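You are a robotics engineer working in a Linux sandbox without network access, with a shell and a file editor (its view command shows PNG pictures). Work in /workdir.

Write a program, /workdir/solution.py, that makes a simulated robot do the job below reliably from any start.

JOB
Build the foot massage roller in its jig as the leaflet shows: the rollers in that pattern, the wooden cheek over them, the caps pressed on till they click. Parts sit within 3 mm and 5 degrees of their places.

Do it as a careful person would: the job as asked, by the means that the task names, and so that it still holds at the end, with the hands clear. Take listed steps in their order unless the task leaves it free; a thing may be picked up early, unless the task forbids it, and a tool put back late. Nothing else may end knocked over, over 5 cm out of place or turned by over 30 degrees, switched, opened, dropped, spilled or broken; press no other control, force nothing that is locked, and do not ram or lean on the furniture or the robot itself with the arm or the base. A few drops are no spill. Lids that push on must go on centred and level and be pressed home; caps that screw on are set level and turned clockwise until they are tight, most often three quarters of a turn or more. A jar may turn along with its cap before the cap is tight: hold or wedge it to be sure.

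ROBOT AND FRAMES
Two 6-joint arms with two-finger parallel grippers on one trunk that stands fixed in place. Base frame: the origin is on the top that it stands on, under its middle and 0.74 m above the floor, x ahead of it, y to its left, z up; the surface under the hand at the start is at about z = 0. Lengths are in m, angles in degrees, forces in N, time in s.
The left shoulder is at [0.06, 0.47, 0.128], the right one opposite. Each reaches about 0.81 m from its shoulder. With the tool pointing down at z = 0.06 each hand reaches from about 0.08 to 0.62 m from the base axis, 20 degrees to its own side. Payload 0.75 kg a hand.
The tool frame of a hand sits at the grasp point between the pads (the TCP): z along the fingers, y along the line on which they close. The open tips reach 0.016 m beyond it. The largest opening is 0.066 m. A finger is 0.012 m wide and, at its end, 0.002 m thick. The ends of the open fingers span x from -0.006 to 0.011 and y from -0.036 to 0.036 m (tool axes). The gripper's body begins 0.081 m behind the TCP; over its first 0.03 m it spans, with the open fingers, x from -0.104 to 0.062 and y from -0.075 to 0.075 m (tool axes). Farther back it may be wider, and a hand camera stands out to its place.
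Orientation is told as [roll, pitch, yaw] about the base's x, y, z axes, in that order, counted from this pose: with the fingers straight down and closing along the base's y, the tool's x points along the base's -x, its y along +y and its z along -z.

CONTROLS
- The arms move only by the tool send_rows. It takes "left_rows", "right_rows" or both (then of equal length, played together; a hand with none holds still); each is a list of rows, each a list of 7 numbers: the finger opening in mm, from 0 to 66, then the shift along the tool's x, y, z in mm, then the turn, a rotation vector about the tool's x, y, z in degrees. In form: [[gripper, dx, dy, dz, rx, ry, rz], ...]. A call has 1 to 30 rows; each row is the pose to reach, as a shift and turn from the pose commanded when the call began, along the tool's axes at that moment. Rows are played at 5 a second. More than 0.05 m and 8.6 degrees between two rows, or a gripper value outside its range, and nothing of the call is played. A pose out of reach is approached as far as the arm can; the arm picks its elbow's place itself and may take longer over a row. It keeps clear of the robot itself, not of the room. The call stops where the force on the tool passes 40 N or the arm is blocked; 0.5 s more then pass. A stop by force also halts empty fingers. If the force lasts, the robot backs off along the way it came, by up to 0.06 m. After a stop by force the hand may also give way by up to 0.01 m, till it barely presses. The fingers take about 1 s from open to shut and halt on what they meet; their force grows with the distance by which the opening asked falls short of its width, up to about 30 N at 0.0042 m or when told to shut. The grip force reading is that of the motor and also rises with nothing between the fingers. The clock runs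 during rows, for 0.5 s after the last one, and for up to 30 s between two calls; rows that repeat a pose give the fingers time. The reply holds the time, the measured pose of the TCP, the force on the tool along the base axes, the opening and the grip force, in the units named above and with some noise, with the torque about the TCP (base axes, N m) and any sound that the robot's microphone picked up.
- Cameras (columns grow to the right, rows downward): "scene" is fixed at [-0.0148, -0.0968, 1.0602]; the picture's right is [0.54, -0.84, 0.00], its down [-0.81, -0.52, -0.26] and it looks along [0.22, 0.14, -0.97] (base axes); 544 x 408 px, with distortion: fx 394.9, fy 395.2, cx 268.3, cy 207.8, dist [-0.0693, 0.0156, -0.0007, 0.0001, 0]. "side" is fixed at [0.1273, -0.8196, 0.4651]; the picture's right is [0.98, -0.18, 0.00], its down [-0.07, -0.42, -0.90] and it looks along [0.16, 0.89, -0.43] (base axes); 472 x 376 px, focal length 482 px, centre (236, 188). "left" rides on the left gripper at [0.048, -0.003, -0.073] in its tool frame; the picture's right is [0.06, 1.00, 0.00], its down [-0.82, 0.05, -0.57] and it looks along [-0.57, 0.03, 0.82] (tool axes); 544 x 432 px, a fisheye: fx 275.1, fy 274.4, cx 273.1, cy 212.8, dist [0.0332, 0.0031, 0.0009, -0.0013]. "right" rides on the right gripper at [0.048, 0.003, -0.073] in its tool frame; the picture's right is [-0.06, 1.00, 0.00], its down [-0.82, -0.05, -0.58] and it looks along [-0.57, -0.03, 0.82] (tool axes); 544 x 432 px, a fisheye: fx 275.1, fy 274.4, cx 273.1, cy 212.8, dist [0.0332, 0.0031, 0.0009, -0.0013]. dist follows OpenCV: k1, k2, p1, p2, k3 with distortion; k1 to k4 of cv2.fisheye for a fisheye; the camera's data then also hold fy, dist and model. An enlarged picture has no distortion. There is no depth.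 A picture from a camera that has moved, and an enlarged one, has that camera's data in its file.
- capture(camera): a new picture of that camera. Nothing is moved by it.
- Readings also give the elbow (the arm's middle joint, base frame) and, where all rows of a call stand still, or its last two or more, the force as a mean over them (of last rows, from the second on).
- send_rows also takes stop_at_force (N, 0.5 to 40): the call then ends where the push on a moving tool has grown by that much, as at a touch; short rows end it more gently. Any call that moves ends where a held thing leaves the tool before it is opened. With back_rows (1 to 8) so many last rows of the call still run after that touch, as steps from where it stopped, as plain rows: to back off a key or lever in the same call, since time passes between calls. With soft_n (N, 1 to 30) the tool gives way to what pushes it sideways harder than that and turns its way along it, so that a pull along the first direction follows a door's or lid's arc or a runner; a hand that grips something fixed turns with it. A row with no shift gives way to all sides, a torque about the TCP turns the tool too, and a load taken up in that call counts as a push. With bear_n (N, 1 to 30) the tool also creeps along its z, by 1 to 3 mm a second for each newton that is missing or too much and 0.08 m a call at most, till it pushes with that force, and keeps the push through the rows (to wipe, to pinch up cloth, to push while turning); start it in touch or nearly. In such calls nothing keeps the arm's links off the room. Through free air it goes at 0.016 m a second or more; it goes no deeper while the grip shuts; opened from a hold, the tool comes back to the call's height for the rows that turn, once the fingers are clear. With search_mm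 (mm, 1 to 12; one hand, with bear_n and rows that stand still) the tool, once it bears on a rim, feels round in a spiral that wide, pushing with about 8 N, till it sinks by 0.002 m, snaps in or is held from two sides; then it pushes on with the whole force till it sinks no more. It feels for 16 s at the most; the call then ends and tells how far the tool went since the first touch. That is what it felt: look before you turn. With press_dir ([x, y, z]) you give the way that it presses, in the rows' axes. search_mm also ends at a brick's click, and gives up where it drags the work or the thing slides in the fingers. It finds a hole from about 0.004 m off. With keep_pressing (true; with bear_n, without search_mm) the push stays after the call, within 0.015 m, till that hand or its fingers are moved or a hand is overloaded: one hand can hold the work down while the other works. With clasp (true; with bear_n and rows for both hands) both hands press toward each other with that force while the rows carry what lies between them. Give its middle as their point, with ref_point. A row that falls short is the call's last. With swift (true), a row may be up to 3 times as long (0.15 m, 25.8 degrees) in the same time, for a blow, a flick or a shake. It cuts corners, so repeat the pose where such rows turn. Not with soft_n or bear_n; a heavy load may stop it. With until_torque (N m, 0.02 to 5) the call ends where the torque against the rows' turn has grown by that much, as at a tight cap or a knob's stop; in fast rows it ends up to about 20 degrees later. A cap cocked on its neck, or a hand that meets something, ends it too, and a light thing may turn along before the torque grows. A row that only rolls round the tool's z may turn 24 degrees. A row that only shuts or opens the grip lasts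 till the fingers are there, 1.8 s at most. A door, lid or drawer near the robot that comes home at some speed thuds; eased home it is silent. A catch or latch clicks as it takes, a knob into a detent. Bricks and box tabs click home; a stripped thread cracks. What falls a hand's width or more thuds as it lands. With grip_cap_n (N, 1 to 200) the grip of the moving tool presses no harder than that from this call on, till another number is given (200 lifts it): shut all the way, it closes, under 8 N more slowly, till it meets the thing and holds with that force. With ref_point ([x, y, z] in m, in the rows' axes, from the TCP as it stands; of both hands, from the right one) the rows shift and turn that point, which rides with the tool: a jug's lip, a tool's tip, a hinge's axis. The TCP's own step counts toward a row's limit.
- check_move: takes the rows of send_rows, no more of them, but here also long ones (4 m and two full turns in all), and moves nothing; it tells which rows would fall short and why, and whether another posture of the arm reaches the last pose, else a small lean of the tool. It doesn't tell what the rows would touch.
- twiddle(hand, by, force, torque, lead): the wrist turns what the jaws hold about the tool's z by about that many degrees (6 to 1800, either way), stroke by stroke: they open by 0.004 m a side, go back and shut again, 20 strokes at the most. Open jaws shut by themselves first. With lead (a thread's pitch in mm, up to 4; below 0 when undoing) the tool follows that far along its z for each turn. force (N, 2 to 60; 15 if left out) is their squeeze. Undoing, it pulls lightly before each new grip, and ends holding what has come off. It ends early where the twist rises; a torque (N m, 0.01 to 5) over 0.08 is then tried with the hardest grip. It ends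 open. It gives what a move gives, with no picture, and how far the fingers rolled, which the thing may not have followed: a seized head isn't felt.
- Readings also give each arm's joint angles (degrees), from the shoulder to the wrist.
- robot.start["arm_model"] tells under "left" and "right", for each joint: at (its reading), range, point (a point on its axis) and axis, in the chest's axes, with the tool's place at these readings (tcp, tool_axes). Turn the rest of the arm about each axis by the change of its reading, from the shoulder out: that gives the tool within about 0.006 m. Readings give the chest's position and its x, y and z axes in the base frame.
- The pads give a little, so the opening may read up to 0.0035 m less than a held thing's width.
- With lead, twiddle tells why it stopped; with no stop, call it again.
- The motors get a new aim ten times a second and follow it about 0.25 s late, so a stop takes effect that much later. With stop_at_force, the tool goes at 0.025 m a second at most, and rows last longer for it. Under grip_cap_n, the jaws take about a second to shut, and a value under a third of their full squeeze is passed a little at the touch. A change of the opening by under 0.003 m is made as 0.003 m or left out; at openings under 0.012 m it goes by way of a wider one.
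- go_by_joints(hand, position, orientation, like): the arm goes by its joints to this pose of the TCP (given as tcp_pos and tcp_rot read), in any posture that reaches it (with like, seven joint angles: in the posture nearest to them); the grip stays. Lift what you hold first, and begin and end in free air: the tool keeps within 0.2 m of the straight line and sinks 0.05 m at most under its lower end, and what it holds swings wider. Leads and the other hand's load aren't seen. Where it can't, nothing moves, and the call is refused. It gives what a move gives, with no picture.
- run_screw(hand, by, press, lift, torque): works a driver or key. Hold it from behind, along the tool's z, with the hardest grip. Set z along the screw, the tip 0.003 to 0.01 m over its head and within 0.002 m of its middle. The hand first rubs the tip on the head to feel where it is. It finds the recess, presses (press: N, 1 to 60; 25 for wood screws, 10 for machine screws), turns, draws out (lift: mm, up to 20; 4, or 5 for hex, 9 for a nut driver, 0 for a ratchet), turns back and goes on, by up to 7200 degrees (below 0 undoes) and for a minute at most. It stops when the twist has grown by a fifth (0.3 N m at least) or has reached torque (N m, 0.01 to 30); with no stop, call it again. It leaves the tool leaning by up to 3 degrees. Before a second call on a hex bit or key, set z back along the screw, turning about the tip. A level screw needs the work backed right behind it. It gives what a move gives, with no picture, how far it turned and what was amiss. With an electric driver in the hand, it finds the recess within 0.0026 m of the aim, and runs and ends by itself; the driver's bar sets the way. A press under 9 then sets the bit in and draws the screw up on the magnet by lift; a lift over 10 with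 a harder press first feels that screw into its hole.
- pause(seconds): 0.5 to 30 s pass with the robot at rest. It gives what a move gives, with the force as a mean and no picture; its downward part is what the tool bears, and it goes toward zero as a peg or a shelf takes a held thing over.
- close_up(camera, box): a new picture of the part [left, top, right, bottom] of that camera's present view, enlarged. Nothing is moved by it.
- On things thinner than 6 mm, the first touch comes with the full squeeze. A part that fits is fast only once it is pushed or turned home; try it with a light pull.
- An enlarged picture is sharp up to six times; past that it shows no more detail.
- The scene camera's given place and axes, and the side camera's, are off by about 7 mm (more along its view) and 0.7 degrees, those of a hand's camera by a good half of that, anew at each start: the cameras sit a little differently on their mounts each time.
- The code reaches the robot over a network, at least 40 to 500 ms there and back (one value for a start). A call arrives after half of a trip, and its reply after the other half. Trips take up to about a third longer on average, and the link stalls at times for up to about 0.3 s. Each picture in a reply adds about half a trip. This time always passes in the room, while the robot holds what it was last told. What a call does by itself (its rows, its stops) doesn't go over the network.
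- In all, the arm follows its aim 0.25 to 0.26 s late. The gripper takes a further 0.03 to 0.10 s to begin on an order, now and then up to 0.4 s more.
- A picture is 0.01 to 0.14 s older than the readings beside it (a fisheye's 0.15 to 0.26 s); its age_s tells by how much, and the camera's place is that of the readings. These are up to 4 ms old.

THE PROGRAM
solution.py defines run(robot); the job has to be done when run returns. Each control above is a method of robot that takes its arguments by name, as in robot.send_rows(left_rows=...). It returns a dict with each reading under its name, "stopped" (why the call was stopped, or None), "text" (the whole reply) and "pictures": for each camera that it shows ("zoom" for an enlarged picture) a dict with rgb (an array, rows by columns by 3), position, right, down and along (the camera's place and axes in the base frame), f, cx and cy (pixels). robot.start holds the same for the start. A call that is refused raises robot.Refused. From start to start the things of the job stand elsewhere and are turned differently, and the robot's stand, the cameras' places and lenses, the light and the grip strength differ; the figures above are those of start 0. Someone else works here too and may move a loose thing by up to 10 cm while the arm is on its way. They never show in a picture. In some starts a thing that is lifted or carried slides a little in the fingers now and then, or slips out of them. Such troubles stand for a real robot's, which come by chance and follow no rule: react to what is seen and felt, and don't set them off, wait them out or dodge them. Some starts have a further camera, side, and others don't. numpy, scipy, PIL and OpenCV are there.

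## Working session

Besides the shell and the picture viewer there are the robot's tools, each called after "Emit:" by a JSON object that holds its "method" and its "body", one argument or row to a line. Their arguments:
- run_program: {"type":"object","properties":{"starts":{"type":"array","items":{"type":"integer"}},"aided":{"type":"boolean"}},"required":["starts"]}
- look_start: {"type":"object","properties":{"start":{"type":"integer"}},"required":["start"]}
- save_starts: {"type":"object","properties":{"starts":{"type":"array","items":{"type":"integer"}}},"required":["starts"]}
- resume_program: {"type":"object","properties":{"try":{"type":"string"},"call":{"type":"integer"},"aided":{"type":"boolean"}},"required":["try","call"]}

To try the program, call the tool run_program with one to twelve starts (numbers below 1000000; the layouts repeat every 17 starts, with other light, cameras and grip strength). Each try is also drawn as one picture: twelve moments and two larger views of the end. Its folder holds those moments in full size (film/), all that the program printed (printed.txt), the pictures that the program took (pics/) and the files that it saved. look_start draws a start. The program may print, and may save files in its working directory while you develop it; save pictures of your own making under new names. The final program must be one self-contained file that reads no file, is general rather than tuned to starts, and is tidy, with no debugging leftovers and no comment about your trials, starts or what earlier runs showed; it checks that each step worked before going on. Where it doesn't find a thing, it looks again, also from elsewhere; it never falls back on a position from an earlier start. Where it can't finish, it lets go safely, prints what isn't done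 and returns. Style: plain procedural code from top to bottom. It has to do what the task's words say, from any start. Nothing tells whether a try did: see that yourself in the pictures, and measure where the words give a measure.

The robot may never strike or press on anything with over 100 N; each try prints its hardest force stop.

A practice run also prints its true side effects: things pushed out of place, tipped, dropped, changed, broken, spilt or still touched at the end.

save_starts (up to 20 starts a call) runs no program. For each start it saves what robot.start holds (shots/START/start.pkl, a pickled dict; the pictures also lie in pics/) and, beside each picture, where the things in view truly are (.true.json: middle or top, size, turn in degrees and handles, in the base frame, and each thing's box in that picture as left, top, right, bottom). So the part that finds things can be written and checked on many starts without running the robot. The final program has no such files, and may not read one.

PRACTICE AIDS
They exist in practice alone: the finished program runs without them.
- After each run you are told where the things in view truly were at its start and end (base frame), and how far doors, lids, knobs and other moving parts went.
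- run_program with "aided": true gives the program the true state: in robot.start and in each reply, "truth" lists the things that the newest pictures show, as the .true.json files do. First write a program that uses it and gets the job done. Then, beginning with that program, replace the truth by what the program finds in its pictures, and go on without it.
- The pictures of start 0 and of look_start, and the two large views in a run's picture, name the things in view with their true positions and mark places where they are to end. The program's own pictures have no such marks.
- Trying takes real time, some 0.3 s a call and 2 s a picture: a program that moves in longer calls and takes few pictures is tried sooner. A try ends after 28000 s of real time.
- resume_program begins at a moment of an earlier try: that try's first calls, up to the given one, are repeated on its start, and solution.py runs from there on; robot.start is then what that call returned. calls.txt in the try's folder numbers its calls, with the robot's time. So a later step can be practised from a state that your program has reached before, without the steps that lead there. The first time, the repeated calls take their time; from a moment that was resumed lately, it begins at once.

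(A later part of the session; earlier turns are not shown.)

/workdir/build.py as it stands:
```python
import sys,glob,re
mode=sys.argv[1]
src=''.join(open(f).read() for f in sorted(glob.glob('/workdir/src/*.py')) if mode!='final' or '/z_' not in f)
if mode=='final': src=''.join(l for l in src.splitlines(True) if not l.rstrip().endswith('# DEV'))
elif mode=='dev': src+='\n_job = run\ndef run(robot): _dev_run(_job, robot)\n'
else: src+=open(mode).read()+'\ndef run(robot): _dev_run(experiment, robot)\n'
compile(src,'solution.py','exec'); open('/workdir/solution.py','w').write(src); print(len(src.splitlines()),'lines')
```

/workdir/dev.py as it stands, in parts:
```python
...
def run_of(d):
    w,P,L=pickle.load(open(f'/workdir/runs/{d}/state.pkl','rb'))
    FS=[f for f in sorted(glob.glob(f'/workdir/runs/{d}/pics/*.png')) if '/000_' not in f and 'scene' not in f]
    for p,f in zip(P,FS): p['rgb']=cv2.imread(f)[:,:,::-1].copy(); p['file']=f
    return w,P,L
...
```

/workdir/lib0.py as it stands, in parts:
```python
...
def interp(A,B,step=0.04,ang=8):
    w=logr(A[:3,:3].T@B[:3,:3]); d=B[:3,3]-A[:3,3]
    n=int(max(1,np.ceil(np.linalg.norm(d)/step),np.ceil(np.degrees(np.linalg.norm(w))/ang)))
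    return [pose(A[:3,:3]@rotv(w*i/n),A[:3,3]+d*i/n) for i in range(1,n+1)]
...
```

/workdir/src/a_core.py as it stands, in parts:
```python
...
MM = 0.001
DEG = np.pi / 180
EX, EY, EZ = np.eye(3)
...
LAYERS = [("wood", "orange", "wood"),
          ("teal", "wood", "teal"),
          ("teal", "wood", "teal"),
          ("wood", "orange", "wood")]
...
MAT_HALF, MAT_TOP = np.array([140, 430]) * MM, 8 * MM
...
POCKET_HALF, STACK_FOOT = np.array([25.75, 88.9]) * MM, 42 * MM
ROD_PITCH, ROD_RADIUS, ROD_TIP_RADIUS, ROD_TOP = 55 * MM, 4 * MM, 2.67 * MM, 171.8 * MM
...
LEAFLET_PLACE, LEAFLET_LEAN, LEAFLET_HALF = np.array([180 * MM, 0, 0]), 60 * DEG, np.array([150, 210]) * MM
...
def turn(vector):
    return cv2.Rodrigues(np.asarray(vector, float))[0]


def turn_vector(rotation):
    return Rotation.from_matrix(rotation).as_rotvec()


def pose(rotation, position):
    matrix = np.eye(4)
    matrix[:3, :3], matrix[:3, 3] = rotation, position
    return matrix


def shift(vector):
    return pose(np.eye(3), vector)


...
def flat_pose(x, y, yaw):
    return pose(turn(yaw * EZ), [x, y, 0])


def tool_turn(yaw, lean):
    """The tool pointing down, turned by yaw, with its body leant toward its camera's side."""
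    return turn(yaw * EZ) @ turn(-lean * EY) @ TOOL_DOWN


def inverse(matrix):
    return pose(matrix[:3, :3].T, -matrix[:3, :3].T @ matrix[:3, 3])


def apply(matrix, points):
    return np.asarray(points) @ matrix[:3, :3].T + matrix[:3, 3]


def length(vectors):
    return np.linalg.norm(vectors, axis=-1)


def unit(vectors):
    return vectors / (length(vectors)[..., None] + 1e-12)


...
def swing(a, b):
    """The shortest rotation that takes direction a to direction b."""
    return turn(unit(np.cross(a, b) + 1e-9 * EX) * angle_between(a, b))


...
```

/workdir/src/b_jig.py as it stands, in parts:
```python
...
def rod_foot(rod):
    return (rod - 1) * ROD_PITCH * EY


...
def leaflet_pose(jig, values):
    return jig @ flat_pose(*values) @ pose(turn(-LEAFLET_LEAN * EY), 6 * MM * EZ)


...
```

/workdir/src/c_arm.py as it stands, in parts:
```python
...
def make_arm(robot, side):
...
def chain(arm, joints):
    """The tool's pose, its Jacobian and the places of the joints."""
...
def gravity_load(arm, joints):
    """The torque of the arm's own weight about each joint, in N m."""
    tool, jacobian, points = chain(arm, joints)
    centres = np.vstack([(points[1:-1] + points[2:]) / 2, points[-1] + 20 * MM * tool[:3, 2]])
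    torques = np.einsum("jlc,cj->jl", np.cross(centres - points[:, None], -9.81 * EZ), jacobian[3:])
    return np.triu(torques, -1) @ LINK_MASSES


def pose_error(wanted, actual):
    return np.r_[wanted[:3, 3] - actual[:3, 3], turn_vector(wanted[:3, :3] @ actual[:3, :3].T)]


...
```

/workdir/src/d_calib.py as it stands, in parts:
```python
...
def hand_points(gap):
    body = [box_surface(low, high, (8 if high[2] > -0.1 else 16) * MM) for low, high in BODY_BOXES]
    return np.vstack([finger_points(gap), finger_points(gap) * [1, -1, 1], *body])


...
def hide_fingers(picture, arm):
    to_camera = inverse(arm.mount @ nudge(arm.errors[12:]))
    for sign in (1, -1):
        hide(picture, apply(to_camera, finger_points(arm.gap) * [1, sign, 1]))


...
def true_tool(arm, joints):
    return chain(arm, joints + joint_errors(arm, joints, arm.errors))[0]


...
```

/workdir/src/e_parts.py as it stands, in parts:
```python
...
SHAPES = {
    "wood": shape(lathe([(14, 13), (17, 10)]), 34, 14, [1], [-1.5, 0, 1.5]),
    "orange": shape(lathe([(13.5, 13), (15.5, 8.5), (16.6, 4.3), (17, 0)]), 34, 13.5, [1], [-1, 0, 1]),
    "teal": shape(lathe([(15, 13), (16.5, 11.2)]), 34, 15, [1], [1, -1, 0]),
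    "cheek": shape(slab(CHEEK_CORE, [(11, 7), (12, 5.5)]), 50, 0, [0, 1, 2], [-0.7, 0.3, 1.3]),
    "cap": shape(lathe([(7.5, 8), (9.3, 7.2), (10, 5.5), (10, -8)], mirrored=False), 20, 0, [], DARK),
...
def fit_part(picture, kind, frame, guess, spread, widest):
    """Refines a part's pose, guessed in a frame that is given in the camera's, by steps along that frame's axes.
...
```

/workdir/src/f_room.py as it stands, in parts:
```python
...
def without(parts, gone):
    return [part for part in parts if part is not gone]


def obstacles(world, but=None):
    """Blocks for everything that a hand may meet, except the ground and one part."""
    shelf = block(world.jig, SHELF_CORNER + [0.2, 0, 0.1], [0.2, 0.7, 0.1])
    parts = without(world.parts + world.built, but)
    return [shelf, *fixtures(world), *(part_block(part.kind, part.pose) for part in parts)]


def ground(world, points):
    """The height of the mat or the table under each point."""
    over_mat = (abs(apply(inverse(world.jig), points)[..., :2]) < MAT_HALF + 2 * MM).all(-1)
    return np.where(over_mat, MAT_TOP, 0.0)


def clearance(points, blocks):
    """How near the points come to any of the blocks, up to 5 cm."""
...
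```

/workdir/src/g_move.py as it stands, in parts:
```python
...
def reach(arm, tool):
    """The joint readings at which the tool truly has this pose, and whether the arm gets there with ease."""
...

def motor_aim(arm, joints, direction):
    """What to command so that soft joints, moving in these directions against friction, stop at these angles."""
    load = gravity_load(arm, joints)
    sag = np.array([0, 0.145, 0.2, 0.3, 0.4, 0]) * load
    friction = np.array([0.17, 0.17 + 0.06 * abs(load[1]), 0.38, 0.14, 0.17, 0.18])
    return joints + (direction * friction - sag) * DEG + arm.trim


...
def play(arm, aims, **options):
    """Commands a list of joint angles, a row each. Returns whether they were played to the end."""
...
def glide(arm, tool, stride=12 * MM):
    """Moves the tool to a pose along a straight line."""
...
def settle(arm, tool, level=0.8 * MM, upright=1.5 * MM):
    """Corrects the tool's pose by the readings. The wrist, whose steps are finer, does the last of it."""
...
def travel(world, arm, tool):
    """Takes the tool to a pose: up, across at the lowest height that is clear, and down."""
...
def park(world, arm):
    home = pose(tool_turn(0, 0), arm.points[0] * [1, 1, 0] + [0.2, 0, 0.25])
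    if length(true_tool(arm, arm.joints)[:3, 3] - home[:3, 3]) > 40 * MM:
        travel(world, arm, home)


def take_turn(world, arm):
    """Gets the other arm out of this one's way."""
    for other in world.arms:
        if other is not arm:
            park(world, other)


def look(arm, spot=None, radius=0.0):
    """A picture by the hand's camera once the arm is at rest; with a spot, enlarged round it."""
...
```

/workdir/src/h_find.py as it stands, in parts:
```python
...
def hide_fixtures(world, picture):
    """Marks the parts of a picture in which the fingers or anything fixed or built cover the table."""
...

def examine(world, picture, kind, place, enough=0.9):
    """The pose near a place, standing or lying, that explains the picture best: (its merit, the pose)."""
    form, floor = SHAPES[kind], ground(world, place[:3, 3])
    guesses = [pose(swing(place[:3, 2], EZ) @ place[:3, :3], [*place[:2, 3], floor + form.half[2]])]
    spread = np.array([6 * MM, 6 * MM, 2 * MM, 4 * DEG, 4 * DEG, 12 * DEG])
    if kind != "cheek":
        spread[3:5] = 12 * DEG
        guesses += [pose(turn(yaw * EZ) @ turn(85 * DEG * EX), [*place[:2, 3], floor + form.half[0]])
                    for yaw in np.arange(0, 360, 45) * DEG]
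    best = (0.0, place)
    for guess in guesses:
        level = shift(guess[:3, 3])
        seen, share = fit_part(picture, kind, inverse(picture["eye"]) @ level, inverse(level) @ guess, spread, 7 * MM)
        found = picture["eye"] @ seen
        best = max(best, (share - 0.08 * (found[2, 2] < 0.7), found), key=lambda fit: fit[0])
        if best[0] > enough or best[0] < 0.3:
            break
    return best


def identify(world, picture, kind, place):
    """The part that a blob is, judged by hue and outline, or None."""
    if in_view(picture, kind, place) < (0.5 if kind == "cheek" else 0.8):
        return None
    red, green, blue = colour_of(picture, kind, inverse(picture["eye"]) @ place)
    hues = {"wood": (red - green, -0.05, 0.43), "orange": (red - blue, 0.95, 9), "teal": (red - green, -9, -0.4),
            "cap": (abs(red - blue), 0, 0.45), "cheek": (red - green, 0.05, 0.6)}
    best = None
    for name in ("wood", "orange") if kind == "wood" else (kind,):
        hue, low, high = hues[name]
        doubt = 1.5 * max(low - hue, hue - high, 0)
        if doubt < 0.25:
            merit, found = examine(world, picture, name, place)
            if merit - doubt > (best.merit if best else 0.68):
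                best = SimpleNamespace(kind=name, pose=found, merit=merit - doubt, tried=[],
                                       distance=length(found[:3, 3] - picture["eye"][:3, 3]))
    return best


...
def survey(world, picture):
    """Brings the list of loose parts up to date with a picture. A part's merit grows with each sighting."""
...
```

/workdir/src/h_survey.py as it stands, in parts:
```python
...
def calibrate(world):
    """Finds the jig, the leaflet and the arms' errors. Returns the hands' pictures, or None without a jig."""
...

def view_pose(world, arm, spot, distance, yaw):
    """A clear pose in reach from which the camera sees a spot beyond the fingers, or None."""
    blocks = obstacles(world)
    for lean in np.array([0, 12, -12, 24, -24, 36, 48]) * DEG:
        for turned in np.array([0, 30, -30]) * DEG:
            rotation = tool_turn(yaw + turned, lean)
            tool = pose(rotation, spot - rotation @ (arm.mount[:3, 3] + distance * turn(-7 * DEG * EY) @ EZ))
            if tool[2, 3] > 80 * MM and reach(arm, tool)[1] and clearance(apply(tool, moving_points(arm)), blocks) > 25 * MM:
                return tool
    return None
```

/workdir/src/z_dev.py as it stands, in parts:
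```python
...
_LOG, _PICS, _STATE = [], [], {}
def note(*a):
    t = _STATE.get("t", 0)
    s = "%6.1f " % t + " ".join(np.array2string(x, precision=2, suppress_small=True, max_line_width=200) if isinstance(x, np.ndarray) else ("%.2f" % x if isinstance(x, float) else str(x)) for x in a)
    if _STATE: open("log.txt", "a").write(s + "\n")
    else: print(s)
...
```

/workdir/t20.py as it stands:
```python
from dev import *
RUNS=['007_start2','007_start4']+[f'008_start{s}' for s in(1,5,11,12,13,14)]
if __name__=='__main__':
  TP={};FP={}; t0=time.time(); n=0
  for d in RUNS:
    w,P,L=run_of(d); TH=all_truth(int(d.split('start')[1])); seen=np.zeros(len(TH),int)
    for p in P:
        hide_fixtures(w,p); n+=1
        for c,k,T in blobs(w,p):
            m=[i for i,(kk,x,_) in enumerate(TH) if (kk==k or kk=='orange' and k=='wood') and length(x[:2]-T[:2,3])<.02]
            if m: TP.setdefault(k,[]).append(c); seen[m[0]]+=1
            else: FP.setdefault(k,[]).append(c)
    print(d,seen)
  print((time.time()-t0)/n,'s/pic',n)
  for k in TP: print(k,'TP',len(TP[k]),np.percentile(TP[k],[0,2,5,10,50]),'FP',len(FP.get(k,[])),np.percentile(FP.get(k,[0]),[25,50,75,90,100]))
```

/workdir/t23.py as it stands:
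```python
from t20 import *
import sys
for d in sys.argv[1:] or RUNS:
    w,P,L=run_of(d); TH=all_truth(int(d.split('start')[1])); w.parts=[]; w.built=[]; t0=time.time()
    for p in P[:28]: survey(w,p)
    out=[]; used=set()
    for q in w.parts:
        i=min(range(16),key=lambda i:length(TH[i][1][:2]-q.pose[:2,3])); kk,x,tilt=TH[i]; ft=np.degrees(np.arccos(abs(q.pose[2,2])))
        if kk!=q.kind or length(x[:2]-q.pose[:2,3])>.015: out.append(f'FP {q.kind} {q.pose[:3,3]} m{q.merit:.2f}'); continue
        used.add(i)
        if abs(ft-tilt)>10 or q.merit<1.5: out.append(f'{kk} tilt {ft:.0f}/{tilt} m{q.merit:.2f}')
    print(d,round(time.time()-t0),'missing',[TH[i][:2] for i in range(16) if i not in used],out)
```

```bash
cd /workdir
cat > src/i_plan.py <<'E'

# ---------------------------------------------------------------- planning a grasp

GRIP_POINT = np.array([3, 0, 11]) * MM
GRASP_LEANS = np.array([-135, -65, -55, -45, -30, -15, 0, 10, 20, 30, 40, 45, 55, 65, 135]) * DEG
ALL_ROUND = np.arange(0, 360, 15) * DEG
OPEN_TO_TAKE, OPEN_TO_LEAVE, HOVER = 16 * MM, 10 * MM, 45 * MM
DETOUR = 100


def strain(joints):
    """How awkward a posture is: stretched, rolled at the forearm or straight at the wrist."""
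    elbow, roll, wrist = joints[2:5] / DEG
    return max(0, 55 - elbow) / 10 + (roll / 30) ** 2 + max(0, 35 - wrist) / 10


def room(tool, gap, blocks):
    """The space round the hand beyond what it needs: little at the fingertips, more at the body."""
    points = hand_points(gap)
    tips = points[:, 2] > -5 * MM
    return min(clearance(apply(tool, points[tips]), blocks) - 1 * MM,
               clearance(apply(tool, points[~tips]), blocks) - 7 * MM)


def ground_lack(world, tool, gap):
    """How far the hand has to rise to clear the ground."""
    margins = np.interp(hand_points(gap)[:, 2], [-40 * MM, 0], [8 * MM, 2.5 * MM])
    points = apply(tool, hand_points(gap))
    return max(0, (ground(world, points) + margins - points[:, 2]).max())


def way_up(rotation):
    """The steepest direction in which the fingers slide along what lies between them."""
    return unit(EZ - rotation[:, 1] * rotation[2, 1])


def grasp_pose(world, part, rotation):
    """The tool, so turned, as deep round a part as the ground allows, and the depth that this costs."""
    up = way_up(rotation)
    tool = pose(rotation, part.pose[:3, 3] - 3 * MM * up - rotation @ GRIP_POINT)
    lack = ground_lack(world, tool, SHAPES[part.kind].width + OPEN_TO_TAKE) / up[2]
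    return shift(lack * up) @ tool, lack


def part_frames(part):
    """The ways to count a part's axes: y level where it is round, and either end as the top where both will do."""
    frame = part.pose[:3, :3]
    if part.kind != "cheek":
        level = unit(np.cross(EZ, frame[:, 2]) + 1e-6 * np.cross(frame[:, 2], EX))
        frame = np.stack([np.cross(level, frame[:, 2]), level, frame[:, 2]], 1)
    return [frame] if part.kind == "cap" else [frame, frame @ turn(np.pi * EY)]


def on_rod(world, slot, yaw, height):
    """The pose of a part on its rod's axis, with its middle at a height."""
    return world.jig @ pose(turn(yaw * EZ), rod_foot(slot.rod) + height * EZ)


def plan_fitting(world, arm, slot, held):
    """The best way to put a held part on its rod: (cost, the part's yaw, the height at which to let go)."""
    form, blocks, best = SHAPES[slot.kind], obstacles(world), (DETOUR, None, None)
    above = ROD_TOP + form.half[2] + 22 * MM
    for yaw in (0, np.pi) if slot.kind == "cheek" else ALL_ROUND:
        joints, reached = reach(arm, on_rod(world, slot, yaw, above) @ inverse(held))
        if not reached or strain(joints) > best[0]:
            continue
        lowest = above
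        for height in np.arange(slot.height, above, 6 * MM)[::-1]:
            if room(on_rod(world, slot, yaw, height) @ inverse(held), form.width + OPEN_TO_LEAVE, blocks) < 0:
                break
            lowest = height
        cost = strain(joints) + ((lowest - slot.height) / (30 * MM)) ** 2
        threaded = lowest <= max(slot.height, ROD_TOP - 20 * MM)
        if threaded and cost < best[0] and reach(arm, on_rod(world, slot, yaw, lowest) @ inverse(held))[1]:
            best = (cost, yaw, lowest)
    return best


def fitting_cost(world, arm, slot, lean):
    """What a grasp with this lean to the part's axis costs at the rod, or by way of setting the part down."""
    if (arm.side, lean) not in slot.costs:
        rotation = tool_turn(90 * DEG, lean).T
        held = pose(rotation, GRIP_POINT + rotation[:, 2] * (0 if slot.kind in ("cheek", "cap") else 3 * MM)
                    - rotation[:, 2] * (3 * MM if slot.kind in ("cheek", "cap") else 0))
        cost = plan_fitting(world, arm, slot, held)[0] if abs(lean) < 60 * DEG else DETOUR
        left_tilted = abs(lean - np.clip(lean, -30 * DEG, 45 * DEG)) / DEG
        slot.costs[arm.side, lean] = cost if cost < DETOUR else DETOUR + left_tilted / 2
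    return slot.costs[arm.side, lean]


def plan_grasp(world, part, slot):
    """The best grasp of a part, with its arm, the part's axes as the grasp counts them and its cost; or None."""
    blocks, gap, options = obstacles(world, part), SHAPES[part.kind].width + OPEN_TO_TAKE, []
    for frame in part_frames(part):
        for lean in GRASP_LEANS:
            for yaw in (90 * DEG, -90 * DEG) if part.kind == "cheek" else ALL_ROUND:
                rotation = frame @ tool_turn(yaw, lean)
                if -rotation[2, 2] < np.cos(52 * DEG) or abs(rotation[2, 1]) > 0.3:
                    continue
                tool, lack = grasp_pose(world, part, rotation)
                if lack < 7.5 * MM:
                    repeats = sum(length(turn_vector(rotation @ tried.T)) < 25 * DEG for tried in part.tried)
                    cost = 4 * abs(rotation[2, 1]) + (lean / (40 * DEG)) ** 2 + 5 * repeats + lack / (5 * MM)
                    options += [(cost + fitting_cost(world, arm, slot, lean), arm, frame, tool) for arm in world.arms
                                if length(tool[:3, 3] - arm.points[1]) < 0.72]
    best = None
    for cost, arm, frame, tool in sorted(options, key=lambda option: option[0]):
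        if best and cost > best.cost:
            break
        hover = shift(HOVER * way_up(tool[:3, :3])) @ tool
        free = min(room(tool, gap, blocks), room((tool + hover) / 2, gap, blocks), room(hover, gap, blocks))
        if free > 1 * MM:
            joints, reached = reach(arm, tool)
            cost += strain(joints) / 2 + max(0, 12 * MM - free) / (3 * MM)
            if reached and (not best or cost < best.cost) and reach(arm, hover)[1]:
                best = SimpleNamespace(cost=cost, arm=arm, frame=frame, rotation=tool[:3, :3])
    return best


def plan_set_down(world, arm):
    """A tool pose that sets the held part down, as upright as can be, on a free spot of the mat near the jig."""
    held, blocks = arm.holds, obstacles(world)
    form, axis = SHAPES[held.kind], held.pose[:3, 2]
    lean = np.clip(np.arctan2(-axis[0], -axis[2]), -30 * DEG, 45 * DEG)
    gap = min(form.width + OPEN_TO_TAKE, 66 * MM)
    spots = [np.array([x, y, 0]) * MM for x in range(-110, 111, 20) for y in range(-300, 301, 25)]
    spots.sort(key=lambda spot: length(spot - [-0.1, 0.04 * arm.sign, 0]))
    for margin in np.array([35, 20, 8]) * MM:
        for spot in apply(world.jig, spots):
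            if clearance(spot[None] + 20 * MM * EZ, blocks) < min(form.width / 2 + margin, 49 * MM):
                continue
            options = []
            for yaw in ALL_ROUND:
                rotation = tool_turn(yaw, lean)
                tool = pose(rotation, spot - rotation @ held.pose[:3, 3])
                tool[2, 3] += MAT_TOP + 1 * MM - apply(tool @ held.pose, form.points)[:, 2].min()
                tool[2, 3] += max(0, ground_lack(world, tool, gap) - 1.5 * MM)
                if room(tool, gap, blocks) > 3 * MM and clearance(apply(tool @ held.pose, form.points), blocks) > margin / 2:
                    joints, reached = reach(arm, tool)
                    if reached and reach(arm, shift(HOVER * EZ) @ tool)[1]:
                        options.append((strain(joints), tool))
            if options:
                return min(options, key=lambda option: option[0])[1]
    return None
E
cat > t24.py <<'E'
from t20 import *
import sys
def slots():
    out=[SimpleNamespace(kind=k,rod=r,height=STACK_FOOT+(26*i+13)*MM,costs={}) for i,l in enumerate(LAYERS) for r,k in enumerate(l)]
    out.append(SimpleNamespace(kind='cheek',rod=1,height=.153,costs={}))
    return out+[SimpleNamespace(kind='cap',rod=r,height=.168,costs={}) for r in range(3)]
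if __name__=='__main__':
  for d in sys.argv[1:] or RUNS:
    w,P,L=run_of(d); w.parts=[]; w.built=[]
    for p in P[:28]: survey(w,p)
    print(d,w.jig[:2,3]); S=slots()
    for i,s in enumerate(S):
        t0=time.time()
        rods=sorted(q.rod for q in S[i:] if q.kind==s.kind); parts=sorted([p for p in w.parts if p.kind==s.kind and p.merit>.9 or p.kind==s.kind=='cheek'],key=lambda p:p.pose[1,3])
        part=parts[rods.index(s.rod)]
        g=plan_grasp(w,part,s)
        if g:
            tool,lack=grasp_pose(w,part,g.rotation); held=inverse(tool)@pose(g.frame,part.pose[:3,3]); ax=held[:3,2]
            f=plan_fitting(w,g.arm,s,held)
            print(s.kind,s.rod,part.pose[:2,3],'tilt %.0f'%np.degrees(np.arccos(part.pose[2,2])),g.arm.side,'cost %.1f lean %.0f lack %.1f'%(g.cost,np.degrees(np.arctan2(-ax[0],-ax[2])),lack*1e3),np.degrees(reach(g.arm,tool)[0]).round(),'fit %.1f'%f[0], 'drop %.0f'%((f[2]-s.height)*1e3) if f[2] else '', np.degrees(reach(g.arm,on_rod(w,s,f[1],.2)@inverse(held))[0]).round() if f[2] else '','%.1fs'%(time.time()-t0))
        else: print(s.kind,s.rod,part.pose[:2,3],'NONE')
        w.parts=without(w.parts,part); part.pose=on_rod(w,s,0,s.height); w.built.append(part)
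E
python3 t24.py 007_start4 008_start11
```

```text
007_start4 [0.257 0.082]
wood 0 [ 0.362 -0.279] tilt 2 right cost 3.5 lean 20 lack 1.5 [  21.    9.  121.   28.   51. -101.] fit 1.4 drop 36 [69. 21. 66. -2. 75. 11.] 3.3s
orange 1 [ 0.151 -0.297] tilt 1 right cost 4.9 lean 30 lack 1.2 [  54.    4.  132.    9.   74. -169.] fit 4.0 drop 60 [69. 25. 63.  4. 64. -6.] 2.2s
wood 2 [0.047 0.186] tilt 1 left cost 1.2 lean 30 lack 1.4 [104.  16. 117. -15.  75. 151.] fit 0.2 drop 12 [ 58. -14. 114.   5.  52.  -2.] 5.0s
teal 0 [ 0.37  -0.333] tilt 4 right cost 0.3 lean -15 lack 0.0 [ 25.  15. 110.  -2.  67. -12.] fit 0.2 drop 12 [  69.   24.   61.   -1.   82. -170.] 2.4s
wood 1 [0.138 0.027] tilt 2 left cost 0.4 lean 0 lack 0.0 [ 79.  27.  90.   4.  66. -19.] fit 0.4 drop 18 [ 62.  15.  74.   4.  93. -58.] 5.1s
teal 2 [0.168 0.109] tilt 2 left cost 0.6 lean -15 lack 0.5 [  79.   10.  119.  -12.   47. -119.] fit 0.2 drop 12 [  61.   -6.  102.   -0.   71. -163.] 5.0s
teal 0 [ 0.352 -0.003] tilt 2 left cost 0.0 lean 0 lack 0.0 [57. 47. 55.  3. 80. 84.] fit 0.0 drop 0 [ 65.  25.  58.   4.  98. 170.] 3.9s
wood 1 [0.336 0.16 ] tilt 2 left cost 1.4 lean 30 lack 1.5 [  42.   38.   75.   15.   96. -157.] fit 0.3 drop 6 [ 58.  -5. 104.  14.  54. -21.] 4.3s
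teal 2 [0.311 0.483] tilt 2 left cost 0.0 lean -0 lack 0.0 [  -3.   -8.  141.    3.   47. -160.] fit 0.0 drop 0 [ 59.   5.  87.   4.  89. -61.] 1.8s
wood 0 [ 0.343 -0.089] tilt 3 right cost 0.2 lean -15 lack 0.0 [ 56.  37.  74.  -7.  81. -37.] fit 0.0 drop 0 [  69.   24.   61.   -1.   82. -170.] 3.8s
orange 1 [0.023 0.338] tilt 2 left cost 0.1 lean -15 lack 0.0 [109. -12. 150.   1.  61.  -9.] fit 0.0 drop 0 [ 65.  26.  58.  -2. 111. -26.] 1.7s
wood 2 [0.233 0.267] tilt 2 left cost 0.0 lean -0 lack 0.0 [  50.   -4.  136.    2.   49. -105.] fit 0.0 drop 0 [ 59.   5.  88.   4.  89. -76.] 1.3s
cheek 1 [0.406 0.383] tilt 4 left cost 0.7 lean -0 lack 2.7 [  13.   13.  113.    5.   59. -147.] fit 0.0 drop 0 [ 62.  15.  73.   4.  94. -28.] 0.3s
cap 0 [ 0.319 -0.261] tilt 4 right cost 1.0 lean -15 lack 4.2 [ 34.  14. 113.   8.  65.  29.] fit 0.0 drop 0 [  69.   24.   60.   -1.   83. -170.] 1.7s
cap 1 [ 0.413 -0.217] tilt 87 right cost 6.5 lean -45 lack 3.8 [ 48.  15. 126. -78.  30. 113.] fit 100.0   0.9s
cap 2 [ 0.066 -0.193] tilt 7 right cost 2.5 lean 40 lack 5.3 [107.  12. 124. -27.  69. 144.] fit 0.0 drop 0 [71. 30. 57.  4. 54. -4.] 4.4s
008_start11 [0.303 0.03 ]
wood 0 [ 0.304 -0.381] tilt 2 right cost 1.0 lean 30 lack 0.8 [  13.   13.  118.    9.   76. -164.] fit 0.2 drop 12 [62.  9. 87. -2. 55.  0.] 2.7s
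orange 1 [ 0.382 -0.163] tilt 2 right cost 3.4 lean -15 lack 0.3 [38. 30. 88. 12. 70. 54.] fit 3.1 drop 48 [ 63.  31.  51.   2.  85. 166.] 5.7s
wood 2 [0.264 0.197] tilt 1 left cost 1.5 lean 30 lack 1.6 [  38.   18.  111.   28.   70. -133.] fit 0.2 drop 12 [ 57.  -1. 100.   3.  52.  -3.] 6.4s
teal 0 [ 0.21  -0.298] tilt 0 right cost 0.2 lean 10 lack 0.0 [  46.   -4.  137.    3.   57. -163.] fit 0.2 drop 12 [62. 24. 61. -1. 86. -0.] 2.4s
wood 1 [ 0.226 -0.164] tilt 1 right cost 1.5 lean -15 lack 0.4 [ 68.  18. 107. -11.  68. -30.] fit 1.2 drop 24 [ 63.  30.  51.   2.  85. 166.] 6.4s
teal 2 [0.426 0.338] tilt 4 left cost 0.2 lean 0 lack 0.0 [ 20.  15. 110.  -1.  52.  30.] fit 0.2 drop 12 [ 58.  20.  67.   1.  94. -61.] 3.2s
teal 0 [ 0.443 -0.288] tilt 3 right cost 0.1 lean 10 lack 0.0 [ 25.  16. 111.   0.  41.  -6.] fit 0.0 drop 0 [62. 24. 61. -1. 86. -0.] 2.8s
wood 1 [ 0.208 -0.095] tilt 1 left cost 0.4 lean -15 lack 0.2 [  80.   46.   58.  -12.   68. -127.] fit 0.0 drop 0 [ 59.  17.  72.   5.  77. 165.] 4.3s
teal 2 [0.309 0.392] tilt 2 left cost 0.0 lean 0 lack 0.0 [ 18.  -4. 136.  -1.  47.  72.] fit 0.0 drop 0 [ 58.  20.  67.   1.  94. -61.] 1.7s
wood 0 [ 0.328 -0.298] tilt 2 right cost 0.1 lean 10 lack 0.0 [  32.   10.  118.    1.   61. -168.] fit 0.0 drop 0 [62. 24. 61. -1. 86. -0.] 1.8s
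orange 1 [0.157 0.364] tilt 70 left cost 121.4 lean -65 lack 5.4 [  21.    6.  139.   20.   77. -165.] fit 5.0 drop 0 [ 84.  20.  90. -67.  77. -73.] 1.8s
wood 2 [0.195 0.23 ] tilt 1 left cost 0.0 lean -0 lack 0.0 [ 61.  -2. 133.  -1.  49.  94.] fit 0.0 drop 0 [ 58.  19.  67.   1.  94. -76.] 4.0s
cheek 1 [0.183 0.076] tilt 1 left cost 0.8 lean 10 lack 3.0 [ 72.  15. 111.   1.  44.  -5.] fit 0.0 drop 0 [ 59.  24.  61.   6.  87. -30.] 0.4s
cap 0 [ 0.549 -0.229] tilt 10 right cost 0.9 lean 10 lack 4.2 [26. 33. 85.  1. 44. -8.] fit 0.0 drop 0 [62. 24. 60. -1. 87. -0.] 2.1s
cap 1 [ 0.25  -0.216] tilt 4 right cost 1.3 lean 20 lack 4.4 [  44.    8.  123.   18.   55. -116.] fit 0.0 drop 0 [65. 27. 57. -3. 77.  3.] 3.7s
cap 2 [ 0.48  -0.196] tilt 6 right cost 2.5 lean -30 lack 6.2 [23. 35. 83. 27. 64. 72.] fit 0.0 drop 0 [ 65.  30.  56.   5.  66. 167.] 2.4s
```

```bash
cd /workdir; python3 - <<'E'
s=open('src/i_plan.py').read()
s=s.replace('''    """How awkward a posture is: stretched, rolled at the forearm or straight at the wrist."""
    elbow, roll, wrist = joints[2:5] / DEG
    return max(0, 55 - elbow) / 10 + (roll / 30) ** 2 + max(0, 35 - wrist) / 10
''','''    """How awkward a posture is: stretched, rolled at the forearm, straight or far turned at the wrist."""
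    elbow, roll, wrist, twist = joints[2:] / DEG
    return max(0, 55 - elbow) / 10 + (roll / 30) ** 2 + max(0, 35 - wrist) / 10 + (twist / 110) ** 2
''')
s=s.replace('''def plan_fitting(world, arm, slot, held):''','''def plan_fitting(world, arm, slot, held, yaws=None):''')
s=s.replace("for yaw in (0, np.pi) if slot.kind == \"cheek\" else ALL_ROUND:\n        joints, reached = reach(arm, on_rod","for yaw in yaws or ((0, np.pi) if slot.kind == \"cheek\" else ALL_ROUND):\n        joints, reached = reach(arm, on_rod")
s=s.replace("((lowest - slot.height) / (30 * MM)) ** 2","((lowest - slot.height) / (40 * MM)) ** 2")
s=s.replace('''        held = pose(rotation, GRIP_POINT + rotation[:, 2] * (0 if slot.kind in ("cheek", "cap") else 3 * MM)
                    - rotation[:, 2] * (3 * MM if slot.kind in ("cheek", "cap") else 0))
''','''        held = pose(rotation, GRIP_POINT + rotation[:, 2] * (SHAPES[slot.kind].half[2] - 10 * MM))
''')
s=s.replace('''                    repeats = sum(length(turn_vector(rotation @ tried.T)) < 25 * DEG for tried in part.tried)
                    cost = 4 * abs(rotation[2, 1]) + (lean / (40 * DEG)) ** 2 + 5 * repeats + lack / (5 * MM)
''','''                    cost = 4 * abs(rotation[2, 1]) + (lean / (40 * DEG)) ** 2 + lack / (5 * MM)
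                    cost += 5 * sum(alike(tool, failed, 30 * MM, 25 * DEG) for failed in world.failed_grasps)
                    cost += 2 * (present is not None and not alike(tool, present, 80 * MM, 10 * DEG))
''')
s=s.replace("def plan_grasp(world, part, slot):\n    \"\"\"The best grasp of a part, with its arm, the part's axes as the grasp counts them and its cost; or None.\"\"\"",
'''def alike(a, b, distance, angle):
    return length(a[:3, 3] - b[:3, 3]) < distance and np.sum(a[:3, :3] * b[:3, :3]) > 1 + 2 * np.cos(angle)


def plan_grasp(world, part, slot, present=None):
    """The best grasp of a part, or None. One that is like the tool's present pose is preferred."""''')
s=s.replace("best = SimpleNamespace(cost=cost, arm=arm, frame=frame, rotation=tool[:3, :3])","best = SimpleNamespace(cost=cost, arm=arm, tool=tool, hover=hover,\n                                       held=inverse(tool) @ pose(frame, part.pose[:3, 3]))")
open('src/i_plan.py','w').write(s)

s=open('src/h_find.py').read()
s=s.replace("merit=merit - doubt, tried=[],","merit=merit - doubt,")
old=s[s.index("def examine("):s.index("def identify(")]
new='''def fit_loose(picture, kind, guess, tilt):
    """Refines the pose of a part on the table, whose tilt may be so far off: (the outline's share, the pose)."""
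    level = shift(guess[:3, 3])
    spread = np.array([6 * MM, 6 * MM, 2 * MM, tilt, tilt, 12 * DEG])
    seen, share = fit_part(picture, kind, inverse(picture["eye"]) @ level, inverse(level) @ guess, spread, 7 * MM)
    return share, picture["eye"] @ seen


def examine(world, picture, kind, place, enough=0.9):
    """The pose near a place, standing or lying, that explains the picture best: (its merit, the pose)."""
    form, floor = SHAPES[kind], ground(world, place[:3, 3])
    upright = pose(swing(place[:3, 2], EZ) @ place[:3, :3], [*place[:2, 3], floor + form.half[2]])
    on_edge = np.ptp(ground(world, apply(upright, form.points * 1.15))) > 0
    guesses = [(upright, (4 if kind == "cheek" else 14) * DEG if on_edge else 0.05 * DEG)]
    if place[2, 2] < 0.97:
        guesses.insert(0, (place, 8 * DEG))
    if kind != "cheek":
        guesses += [(pose(turn(yaw * EZ) @ turn(85 * DEG * EX), [*place[:2, 3], floor + form.half[0]]), 12 * DEG)
                    for yaw in np.arange(0, 360, 45) * DEG]
    best = (0.0, place)
    for guess, tilt in guesses:
        share, found = fit_loose(picture, kind, guess, tilt)
        best = max(best, (share - 0.08 * (found[2, 2] < 0.7), found), key=lambda fit: fit[0])
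        if best[0] > enough or best[0] < 0.25:
            break
    return best


'''
s=s.replace(old,new)
open('src/h_find.py','w').write(s)

s=open('src/g_move.py').read()
s=s.replace('''def motor_aim(arm, joints, direction):
    """What to command so that soft joints, moving in these directions against friction, stop at these angles."""
    load = gravity_load(arm, joints)
''','''def motor_aim(arm, joints, direction, push=0.0):
    """What to command so that soft joints, moving in these directions against friction, stop at these angles.

    With a push (N) the tool then presses down with about that force.
    """
    load = gravity_load(arm, joints) + push * chain(arm, joints)[1][2]
''')
open('src/g_move.py','w').write(s)

s=open('src/h_survey.py').read()
s=s.replace('''def view_pose(world, arm, spot, distance, yaw):''','''def view_pose(world, arm, spot, distance, yaw, slant=0.0):''')
s=s.replace('''    for lean in np.array([0, 12, -12, 24, -24, 36, 48]) * DEG:''','''    for lean in sorted(np.arange(-24, 49, 12) * DEG, key=lambda lean: abs(lean - slant - DEG)):''')
s+='''

def look_over(world, arm, spot, distance, yaw=0.0):
    """Surveys the table round a spot. Returns whether the arm could see it."""
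    tool = view_pose(world, arm, np.array([*spot[:2], 20 * MM]), distance, yaw)
    if tool is not None:
        take_turn(world, arm)
        travel(world, arm, tool)
        survey(world, look(arm))
    return tool is not None


def nearest_arm(world, spot):
    return min(world.arms, key=lambda arm: length(arm.points[1] - spot))


# Spots on the left half of the table and the tool's yaw in degrees: first the mat, then the table's borders.
SWEEPS = [[(0.38, 0.1, -30), (0.48, 0.33, 0), (0.33, 0.33, 0), (0.18, 0.33, 0), (0.04, 0.25, 0), (0.1, 0.08, -60)],
          [(0.3, 0.02, -90), (0.36, 0.2, 40), (0.58, 0.25, -40), (0.55, 0.5, 0), (0.3, 0.52, 40), (0.2, 0.2, -90),
           (-0.02, 0.15, -130)]]


def search(world, kind, thorough):
    """Sweeps the table with both hands till a part of this kind is known."""
    for arm in world.arms:
        for x, y, yaw in SWEEPS[thorough]:
            if any(part.kind == kind for part in world.parts):
                return
            look_over(world, arm, [x, arm.sign * y], 0.32, arm.sign * yaw * DEG)
'''
open('src/h_survey.py','w').write(s)
E
cat > src/j_hand.py <<'E'

# ---------------------------------------------------------------- handling a part

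def open_hand(arm, gap):
    arm.holds, arm.gap = None, min(gap, 66 * MM)
    play(arm, [arm.aim])


def still_holds(arm):
    return -5 * MM < arm.reply[arm.side + "_finger_gap"] - SHAPES[arm.holds.kind].width < 3 * MM


def height_over(arm, tool):
    return true_tool(arm, arm.joints)[2, 3] - tool[2, 3]


def rise(arm, height):
    """Moves the tool up by so much, or as far as the arm reaches."""
    tool = true_tool(arm, arm.joints)
    for share in (1, 0.7, 0.4):
        goal = shift(share * height * way_up(tool[:3, :3])) @ tool
        if reach(arm, goal)[1]:
            break
    glide(arm, goal, 16 * MM)


def look_at(arm, kind, spot):
    return look(arm) if kind == "cheek" else look(arm, spot, SHAPES[kind].width / 2 + 18 * MM)


def approach(world, part, slot):
    """Brings an open hand over a part and measures the part from there. Returns the grasp, or None."""
    grasp = plan_grasp(world, part, slot)
    for _ in range(4):
        if grasp is None:
            return None
        arm = grasp.arm
        note("grasp", arm.side, part.pose[:3, 3] / MM, "axis", part.pose[:3, 2], "cost", grasp.cost, "held", grasp.held[:3, 2], reach(arm, grasp.tool)[0] / DEG)  # DEV
        take_turn(world, arm)
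        arm.gap = SHAPES[part.kind].width + OPEN_TO_TAKE
        travel(world, arm, grasp.hover)
        survey(world, look(arm))
        picture = look_at(arm, part.kind, part.pose[:3, 3])
        hide_fixtures(world, picture)
        merit, found = examine(world, picture, part.kind, part.pose, 0.95)
        note("near", merit, found[:3, 3] / MM, found[:3, 2])  # DEV
        if merit < 0.65:
            world.failed_grasps.append(grasp.tool)
            return None
        part.pose, hover = found, grasp.hover
        grasp = plan_grasp(world, part, slot, hover)
        if grasp and grasp.arm is arm and alike(grasp.hover, hover, 15 * MM, 10 * DEG):
            return grasp
    return None


def pick_up(world, part, grasp):
    """Grips a part and lifts it. Returns whether it is in the hand."""
    arm, form = grasp.arm, SHAPES[part.kind]
    glide(arm, (grasp.tool + grasp.hover) / 2)
    if glide(arm, grasp.tool, 8 * MM) and height_over(arm, grasp.tool) < 8 * MM:
        settle(arm, grasp.tool, 1.2 * MM)
        held = inverse(true_tool(arm, arm.joints)) @ grasp.tool @ grasp.held
        held[:3, :3], held[1, 3] = swing(held[:3, 2], held[:3, 2] * [1, 0, 1]) @ held[:3, :3], 0
        arm.holds, arm.gap = SimpleNamespace(kind=part.kind, pose=held), form.width
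        play(arm, [arm.aim])
        note("gripped", arm.reply[arm.side + "_finger_gap"] / MM, arm.reply[arm.side + "_gripper_force"], held[:3, 3] / MM)  # DEV
        if not still_holds(arm):
            open_hand(arm, form.width + OPEN_TO_TAKE)
    rise(arm, HOVER)
    if arm.holds and still_holds(arm):
        return True
    world.failed_grasps.append(grasp.tool)
    open_hand(arm, form.width + OPEN_TO_TAKE)
    return False


def measure_held(arm):
    """Finds how the held part sits between the fingers. Returns whether it is seen there."""
    if not still_holds(arm):
        return False
    held = arm.holds
    picture = look_at(arm, held.kind, apply(true_tool(arm, arm.joints), held.pose[:3, 3]))
    picture["held"] = held.kind, held.pose  # DEV
    if held.kind == "cap":
        hide_fingers(picture, arm)
    frame = inverse(picture["eye"]) @ true_tool(arm, arm.joints) @ shift(held.pose[:3, 3])
    spread = np.array([2 * MM, 0.5 * MM, 2 * MM, 1 * DEG, 5 * DEG, 0.5 * DEG])
    seen, share = fit_part(picture, held.kind, frame, pose(held.pose[:3, :3], np.zeros(3)), spread, 4 * MM)
    found = shift(held.pose[:3, 3]) @ inverse(frame) @ seen
    change = pose_error(found, held.pose)  # DEV
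    note("in hand", share, change[:3] / MM, change[3:] / DEG)  # DEV
    if share > 0.5:
        held.pose = found
    return True


def thread(world, arm, slot):
    """Lowers the held part onto its rod, as far as the hand may go. Returns whether it is on."""
    form = SHAPES[slot.kind]
    touch, entry = ROD_TOP + form.half[2], (7 if slot.kind == "cap" else 14) * MM

    def tool_at(height):
        return on_rod(world, slot, yaw, height) @ inverse(arm.holds.pose)

    for _ in range(4):
        cost, yaw, lowest = plan_fitting(world, arm, slot, arm.holds.pose)
        if yaw is None:
            return False
        note("fitting", cost, "drop", (lowest - slot.height) / MM, reach(arm, tool_at(touch))[0] / DEG)  # DEV
        if not travel(world, arm, tool_at(touch + 22 * MM)) and still_holds(arm):
            continue
        if not measure_held(arm):
            return False
        lowest = plan_fitting(world, arm, slot, arm.holds.pose, [yaw])[2]
        if lowest is None:
            continue
        glide(arm, tool_at(touch + 7 * MM), 8 * MM)
        settle(arm, tool_at(touch + 6 * MM), 0.6 * MM, 2.5 * MM)
        glide(arm, tool_at(touch - entry), 4 * MM)
        if not measure_held(arm):
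            return False
        miss = pose_error(true_tool(arm, arm.joints), tool_at(touch - entry))  # DEV
        note("entered", miss[:3] / MM, miss[3:] / DEG, np.array(arm.reply[arm.side + "_wrist_force"]))  # DEV
        offset = (true_tool(arm, arm.joints) @ arm.holds.pose - on_rod(world, slot, yaw, touch))[:3, 3]
        if length(offset[:2]) < 3 * MM and offset[2] < -0.45 * entry:
            if slot.kind == "cap":
                return press_home(arm, tool_at(slot.height))
            glide(arm, tool_at(lowest + 2 * MM))
            note("lowered", height_over(arm, tool_at(lowest)) / MM, np.array(arm.reply[arm.side + "_wrist_force"]))  # DEV
            return True
        rise(arm, entry + 22 * MM)
    return False


def press_home(arm, tool):
    """Presses the held cap down, ever harder, till it clicks."""
    joints = reach(arm, tool)[0]
    downward = -np.tanh(chain(arm, joints)[1][2] / 0.05)
    clicked = False
    for push in (4, 10, 16, 21, 26):
        played = play(arm, [motor_aim(arm, joints, downward, push)] * 3)
        clicked = "click" in arm.reply["text"]
        note("press", push, clicked, pose_error(true_tool(arm, arm.joints), tool)[:3] / MM, np.array(arm.reply[arm.side + "_wrist_force"]))  # DEV
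        if clicked or not played:
            break
    play(arm, [motor_aim(arm, joints, 0)] * 2)
    return True


def set_down(world, arm):
    """Puts the held part back on the mat. Returns where it should be now."""
    tool, held = plan_set_down(world, arm), arm.holds
    if tool is not None:
        travel(world, arm, shift(HOVER * EZ) @ tool)
        glide(arm, tool, 8 * MM)
        settle(arm, tool, 5 * MM)
    spot = apply(true_tool(arm, arm.joints), held.pose[:3, 3])
    open_hand(arm, SHAPES[held.kind].width + OPEN_TO_TAKE)
    rise(arm, HOVER)
    return spot


def seen_in_place(world, arm, slot):
    """Whether a picture from the side shows the part at its place on the rod."""
    place = on_rod(world, slot, 0, slot.height)
    tool = view_pose(world, arm, place[:3, 3], 0.24, -arm.sign * 40 * DEG, 30 * DEG)
    if tool is None:
        return False
    travel(world, arm, tool)
    picture = look_at(arm, slot.kind, place[:3, 3])
    picture["slot"] = slot.kind, place  # DEV
    spread = np.repeat([1.5 * MM, 0.3 * DEG], 3)
    seen, share = fit_part(picture, slot.kind, inverse(picture["eye"]) @ place, np.eye(4), spread, 3 * MM)
    note("in place", share, (picture["eye"] @ seen - place)[:3, 3] / MM)  # DEV
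    return share > 0.5
E
cat > src/k_job.py <<'E'

# ---------------------------------------------------------------- the job

def list_slots():
    """Every part's kind, rod and height, in the order of the leaflet."""
    roller, cheek, cap = (2 * SHAPES[kind].half[2] for kind in ("wood", "cheek", "cap"))
    stack_top = STACK_FOOT + len(LAYERS) * roller
    slots = [(kind, rod, STACK_FOOT + (level + 0.5) * roller)
             for level, layer in enumerate(LAYERS) for rod, kind in enumerate(layer)]
    slots += [("cheek", 1, stack_top + cheek / 2)] + [("cap", rod, stack_top + cheek + cap / 2) for rod in range(3)]
    return [SimpleNamespace(kind=kind, rod=rod, height=height, costs={}) for kind, rod, height in slots]


def choose_part(world, slots):
    """The loose part for the first of these slots: the parts of a kind share out the rods from right to left."""
    kind = slots[0].kind
    rods = sorted(slot.rod for slot in slots if slot.kind == kind)
    parts = sorted((part for part in world.parts if part.kind == kind), key=lambda part: -part.merit)[:len(rods)]
    parts.sort(key=lambda part: part.pose[1, 3])
    shares = np.linspace(0, len(parts) - 1, len(rods))
    wanted = np.mean([share for share, rod in zip(shares, rods) if rod == slots[0].rod])

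    def trouble(index):
        failures = sum(length((failed - parts[index].pose)[:2, 3]) < 30 * MM for failed in world.failed_grasps)
        return abs(index - wanted) + 0.8 * failures

    return parts[min(range(len(parts)), key=trouble)] if parts else None


def fill_slot(world, slots):
    """Gets a part into the first of these slots. Returns whether it is there."""
    slot = slots[0]
    for _ in range(10):
        for thorough in (0, 1):
            search(world, slot.kind, thorough)
        part = choose_part(world, slots)
        if part is None:
            return False
        note("SLOT", slot.kind, slot.rod, slot.height / MM)  # DEV
        grasp, spot = approach(world, part, slot), part.pose[:3, 3]
        picked = grasp is not None and pick_up(world, part, grasp)
        world.parts = without(world.parts, part)
        if picked:
            arm = grasp.arm
            if thread(world, arm, slot):
                open_hand(arm, SHAPES[slot.kind].width + OPEN_TO_LEAVE)
                rise(arm, ROD_TOP + 40 * MM - true_tool(arm, arm.joints)[2, 3])
                world.built.append(SimpleNamespace(kind=slot.kind, pose=on_rod(world, slot, 0, slot.height)))
                seen_in_place(world, arm, slot)
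                return True
            if still_holds(arm):
                spot = set_down(world, arm)
            else:
                spot = true_tool(arm, arm.joints)[:3, 3]
                open_hand(arm, 66 * MM)
        look_over(world, nearest_arm(world, spot), spot, 0.28)
    return False


def run(robot):
    world = SimpleNamespace(robot=robot, arms=[make_arm(robot, side) for side in ("left", "right")],
                            jig=flat_pose(0.28, 0, 0), parts=[], built=[], failed_grasps=[])
    _STATE["world"] = world  # DEV
    world.leaflet = leaflet_pose(world.jig, LEAFLET_PLACE)
    for arm in world.arms:
        park(world, arm)
    for picture in calibrate(world):
        survey(world, picture)
    for arm in world.arms[::-1]:
        for x, y, yaw in SWEEPS[0][::-1]:
            look_over(world, arm, [x, arm.sign * y], 0.32, arm.sign * yaw * DEG)
    slots = list_slots()
    while slots and fill_slot(world, slots):
        slots.pop(0)
    for arm in world.arms:
        park(world, arm)
    print("Not done: " + ", ".join(f"{slot.kind} on rod {slot.rod + 1}" for slot in slots) if slots else "Done.")
E
time python3 t23.py 008_start1 008_start13 008_start14 007_start2 007_start4 008_start12; python3 build.py dev
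```

```text
008_start1 9 missing [] []
008_start13 9 missing [] ['cap tilt 72/86 m2.50', 'cheek tilt nan/0 m0.79']
008_start14 12 missing [] ['cheek tilt 4/3 m1.27']
007_start2 14 missing [] ['FP cap [ 0.184 -0.183  0.016] m0.81']
007_start4 13 missing [] []
008_start12 9 missing [] []
1456 lines/workdir/t23.py:8: RuntimeWarning: invalid value encountered in arccos
  i=min(range(16),key=lambda i:length(TH[i][1][:2]-q.pose[:2,3])); kk,x,tilt=TH[i]; ft=np.degrees(np.arccos(abs(q.pose[2,2])))

real	1m7.083s
user	1m6.458s
sys	0m0.823s
```

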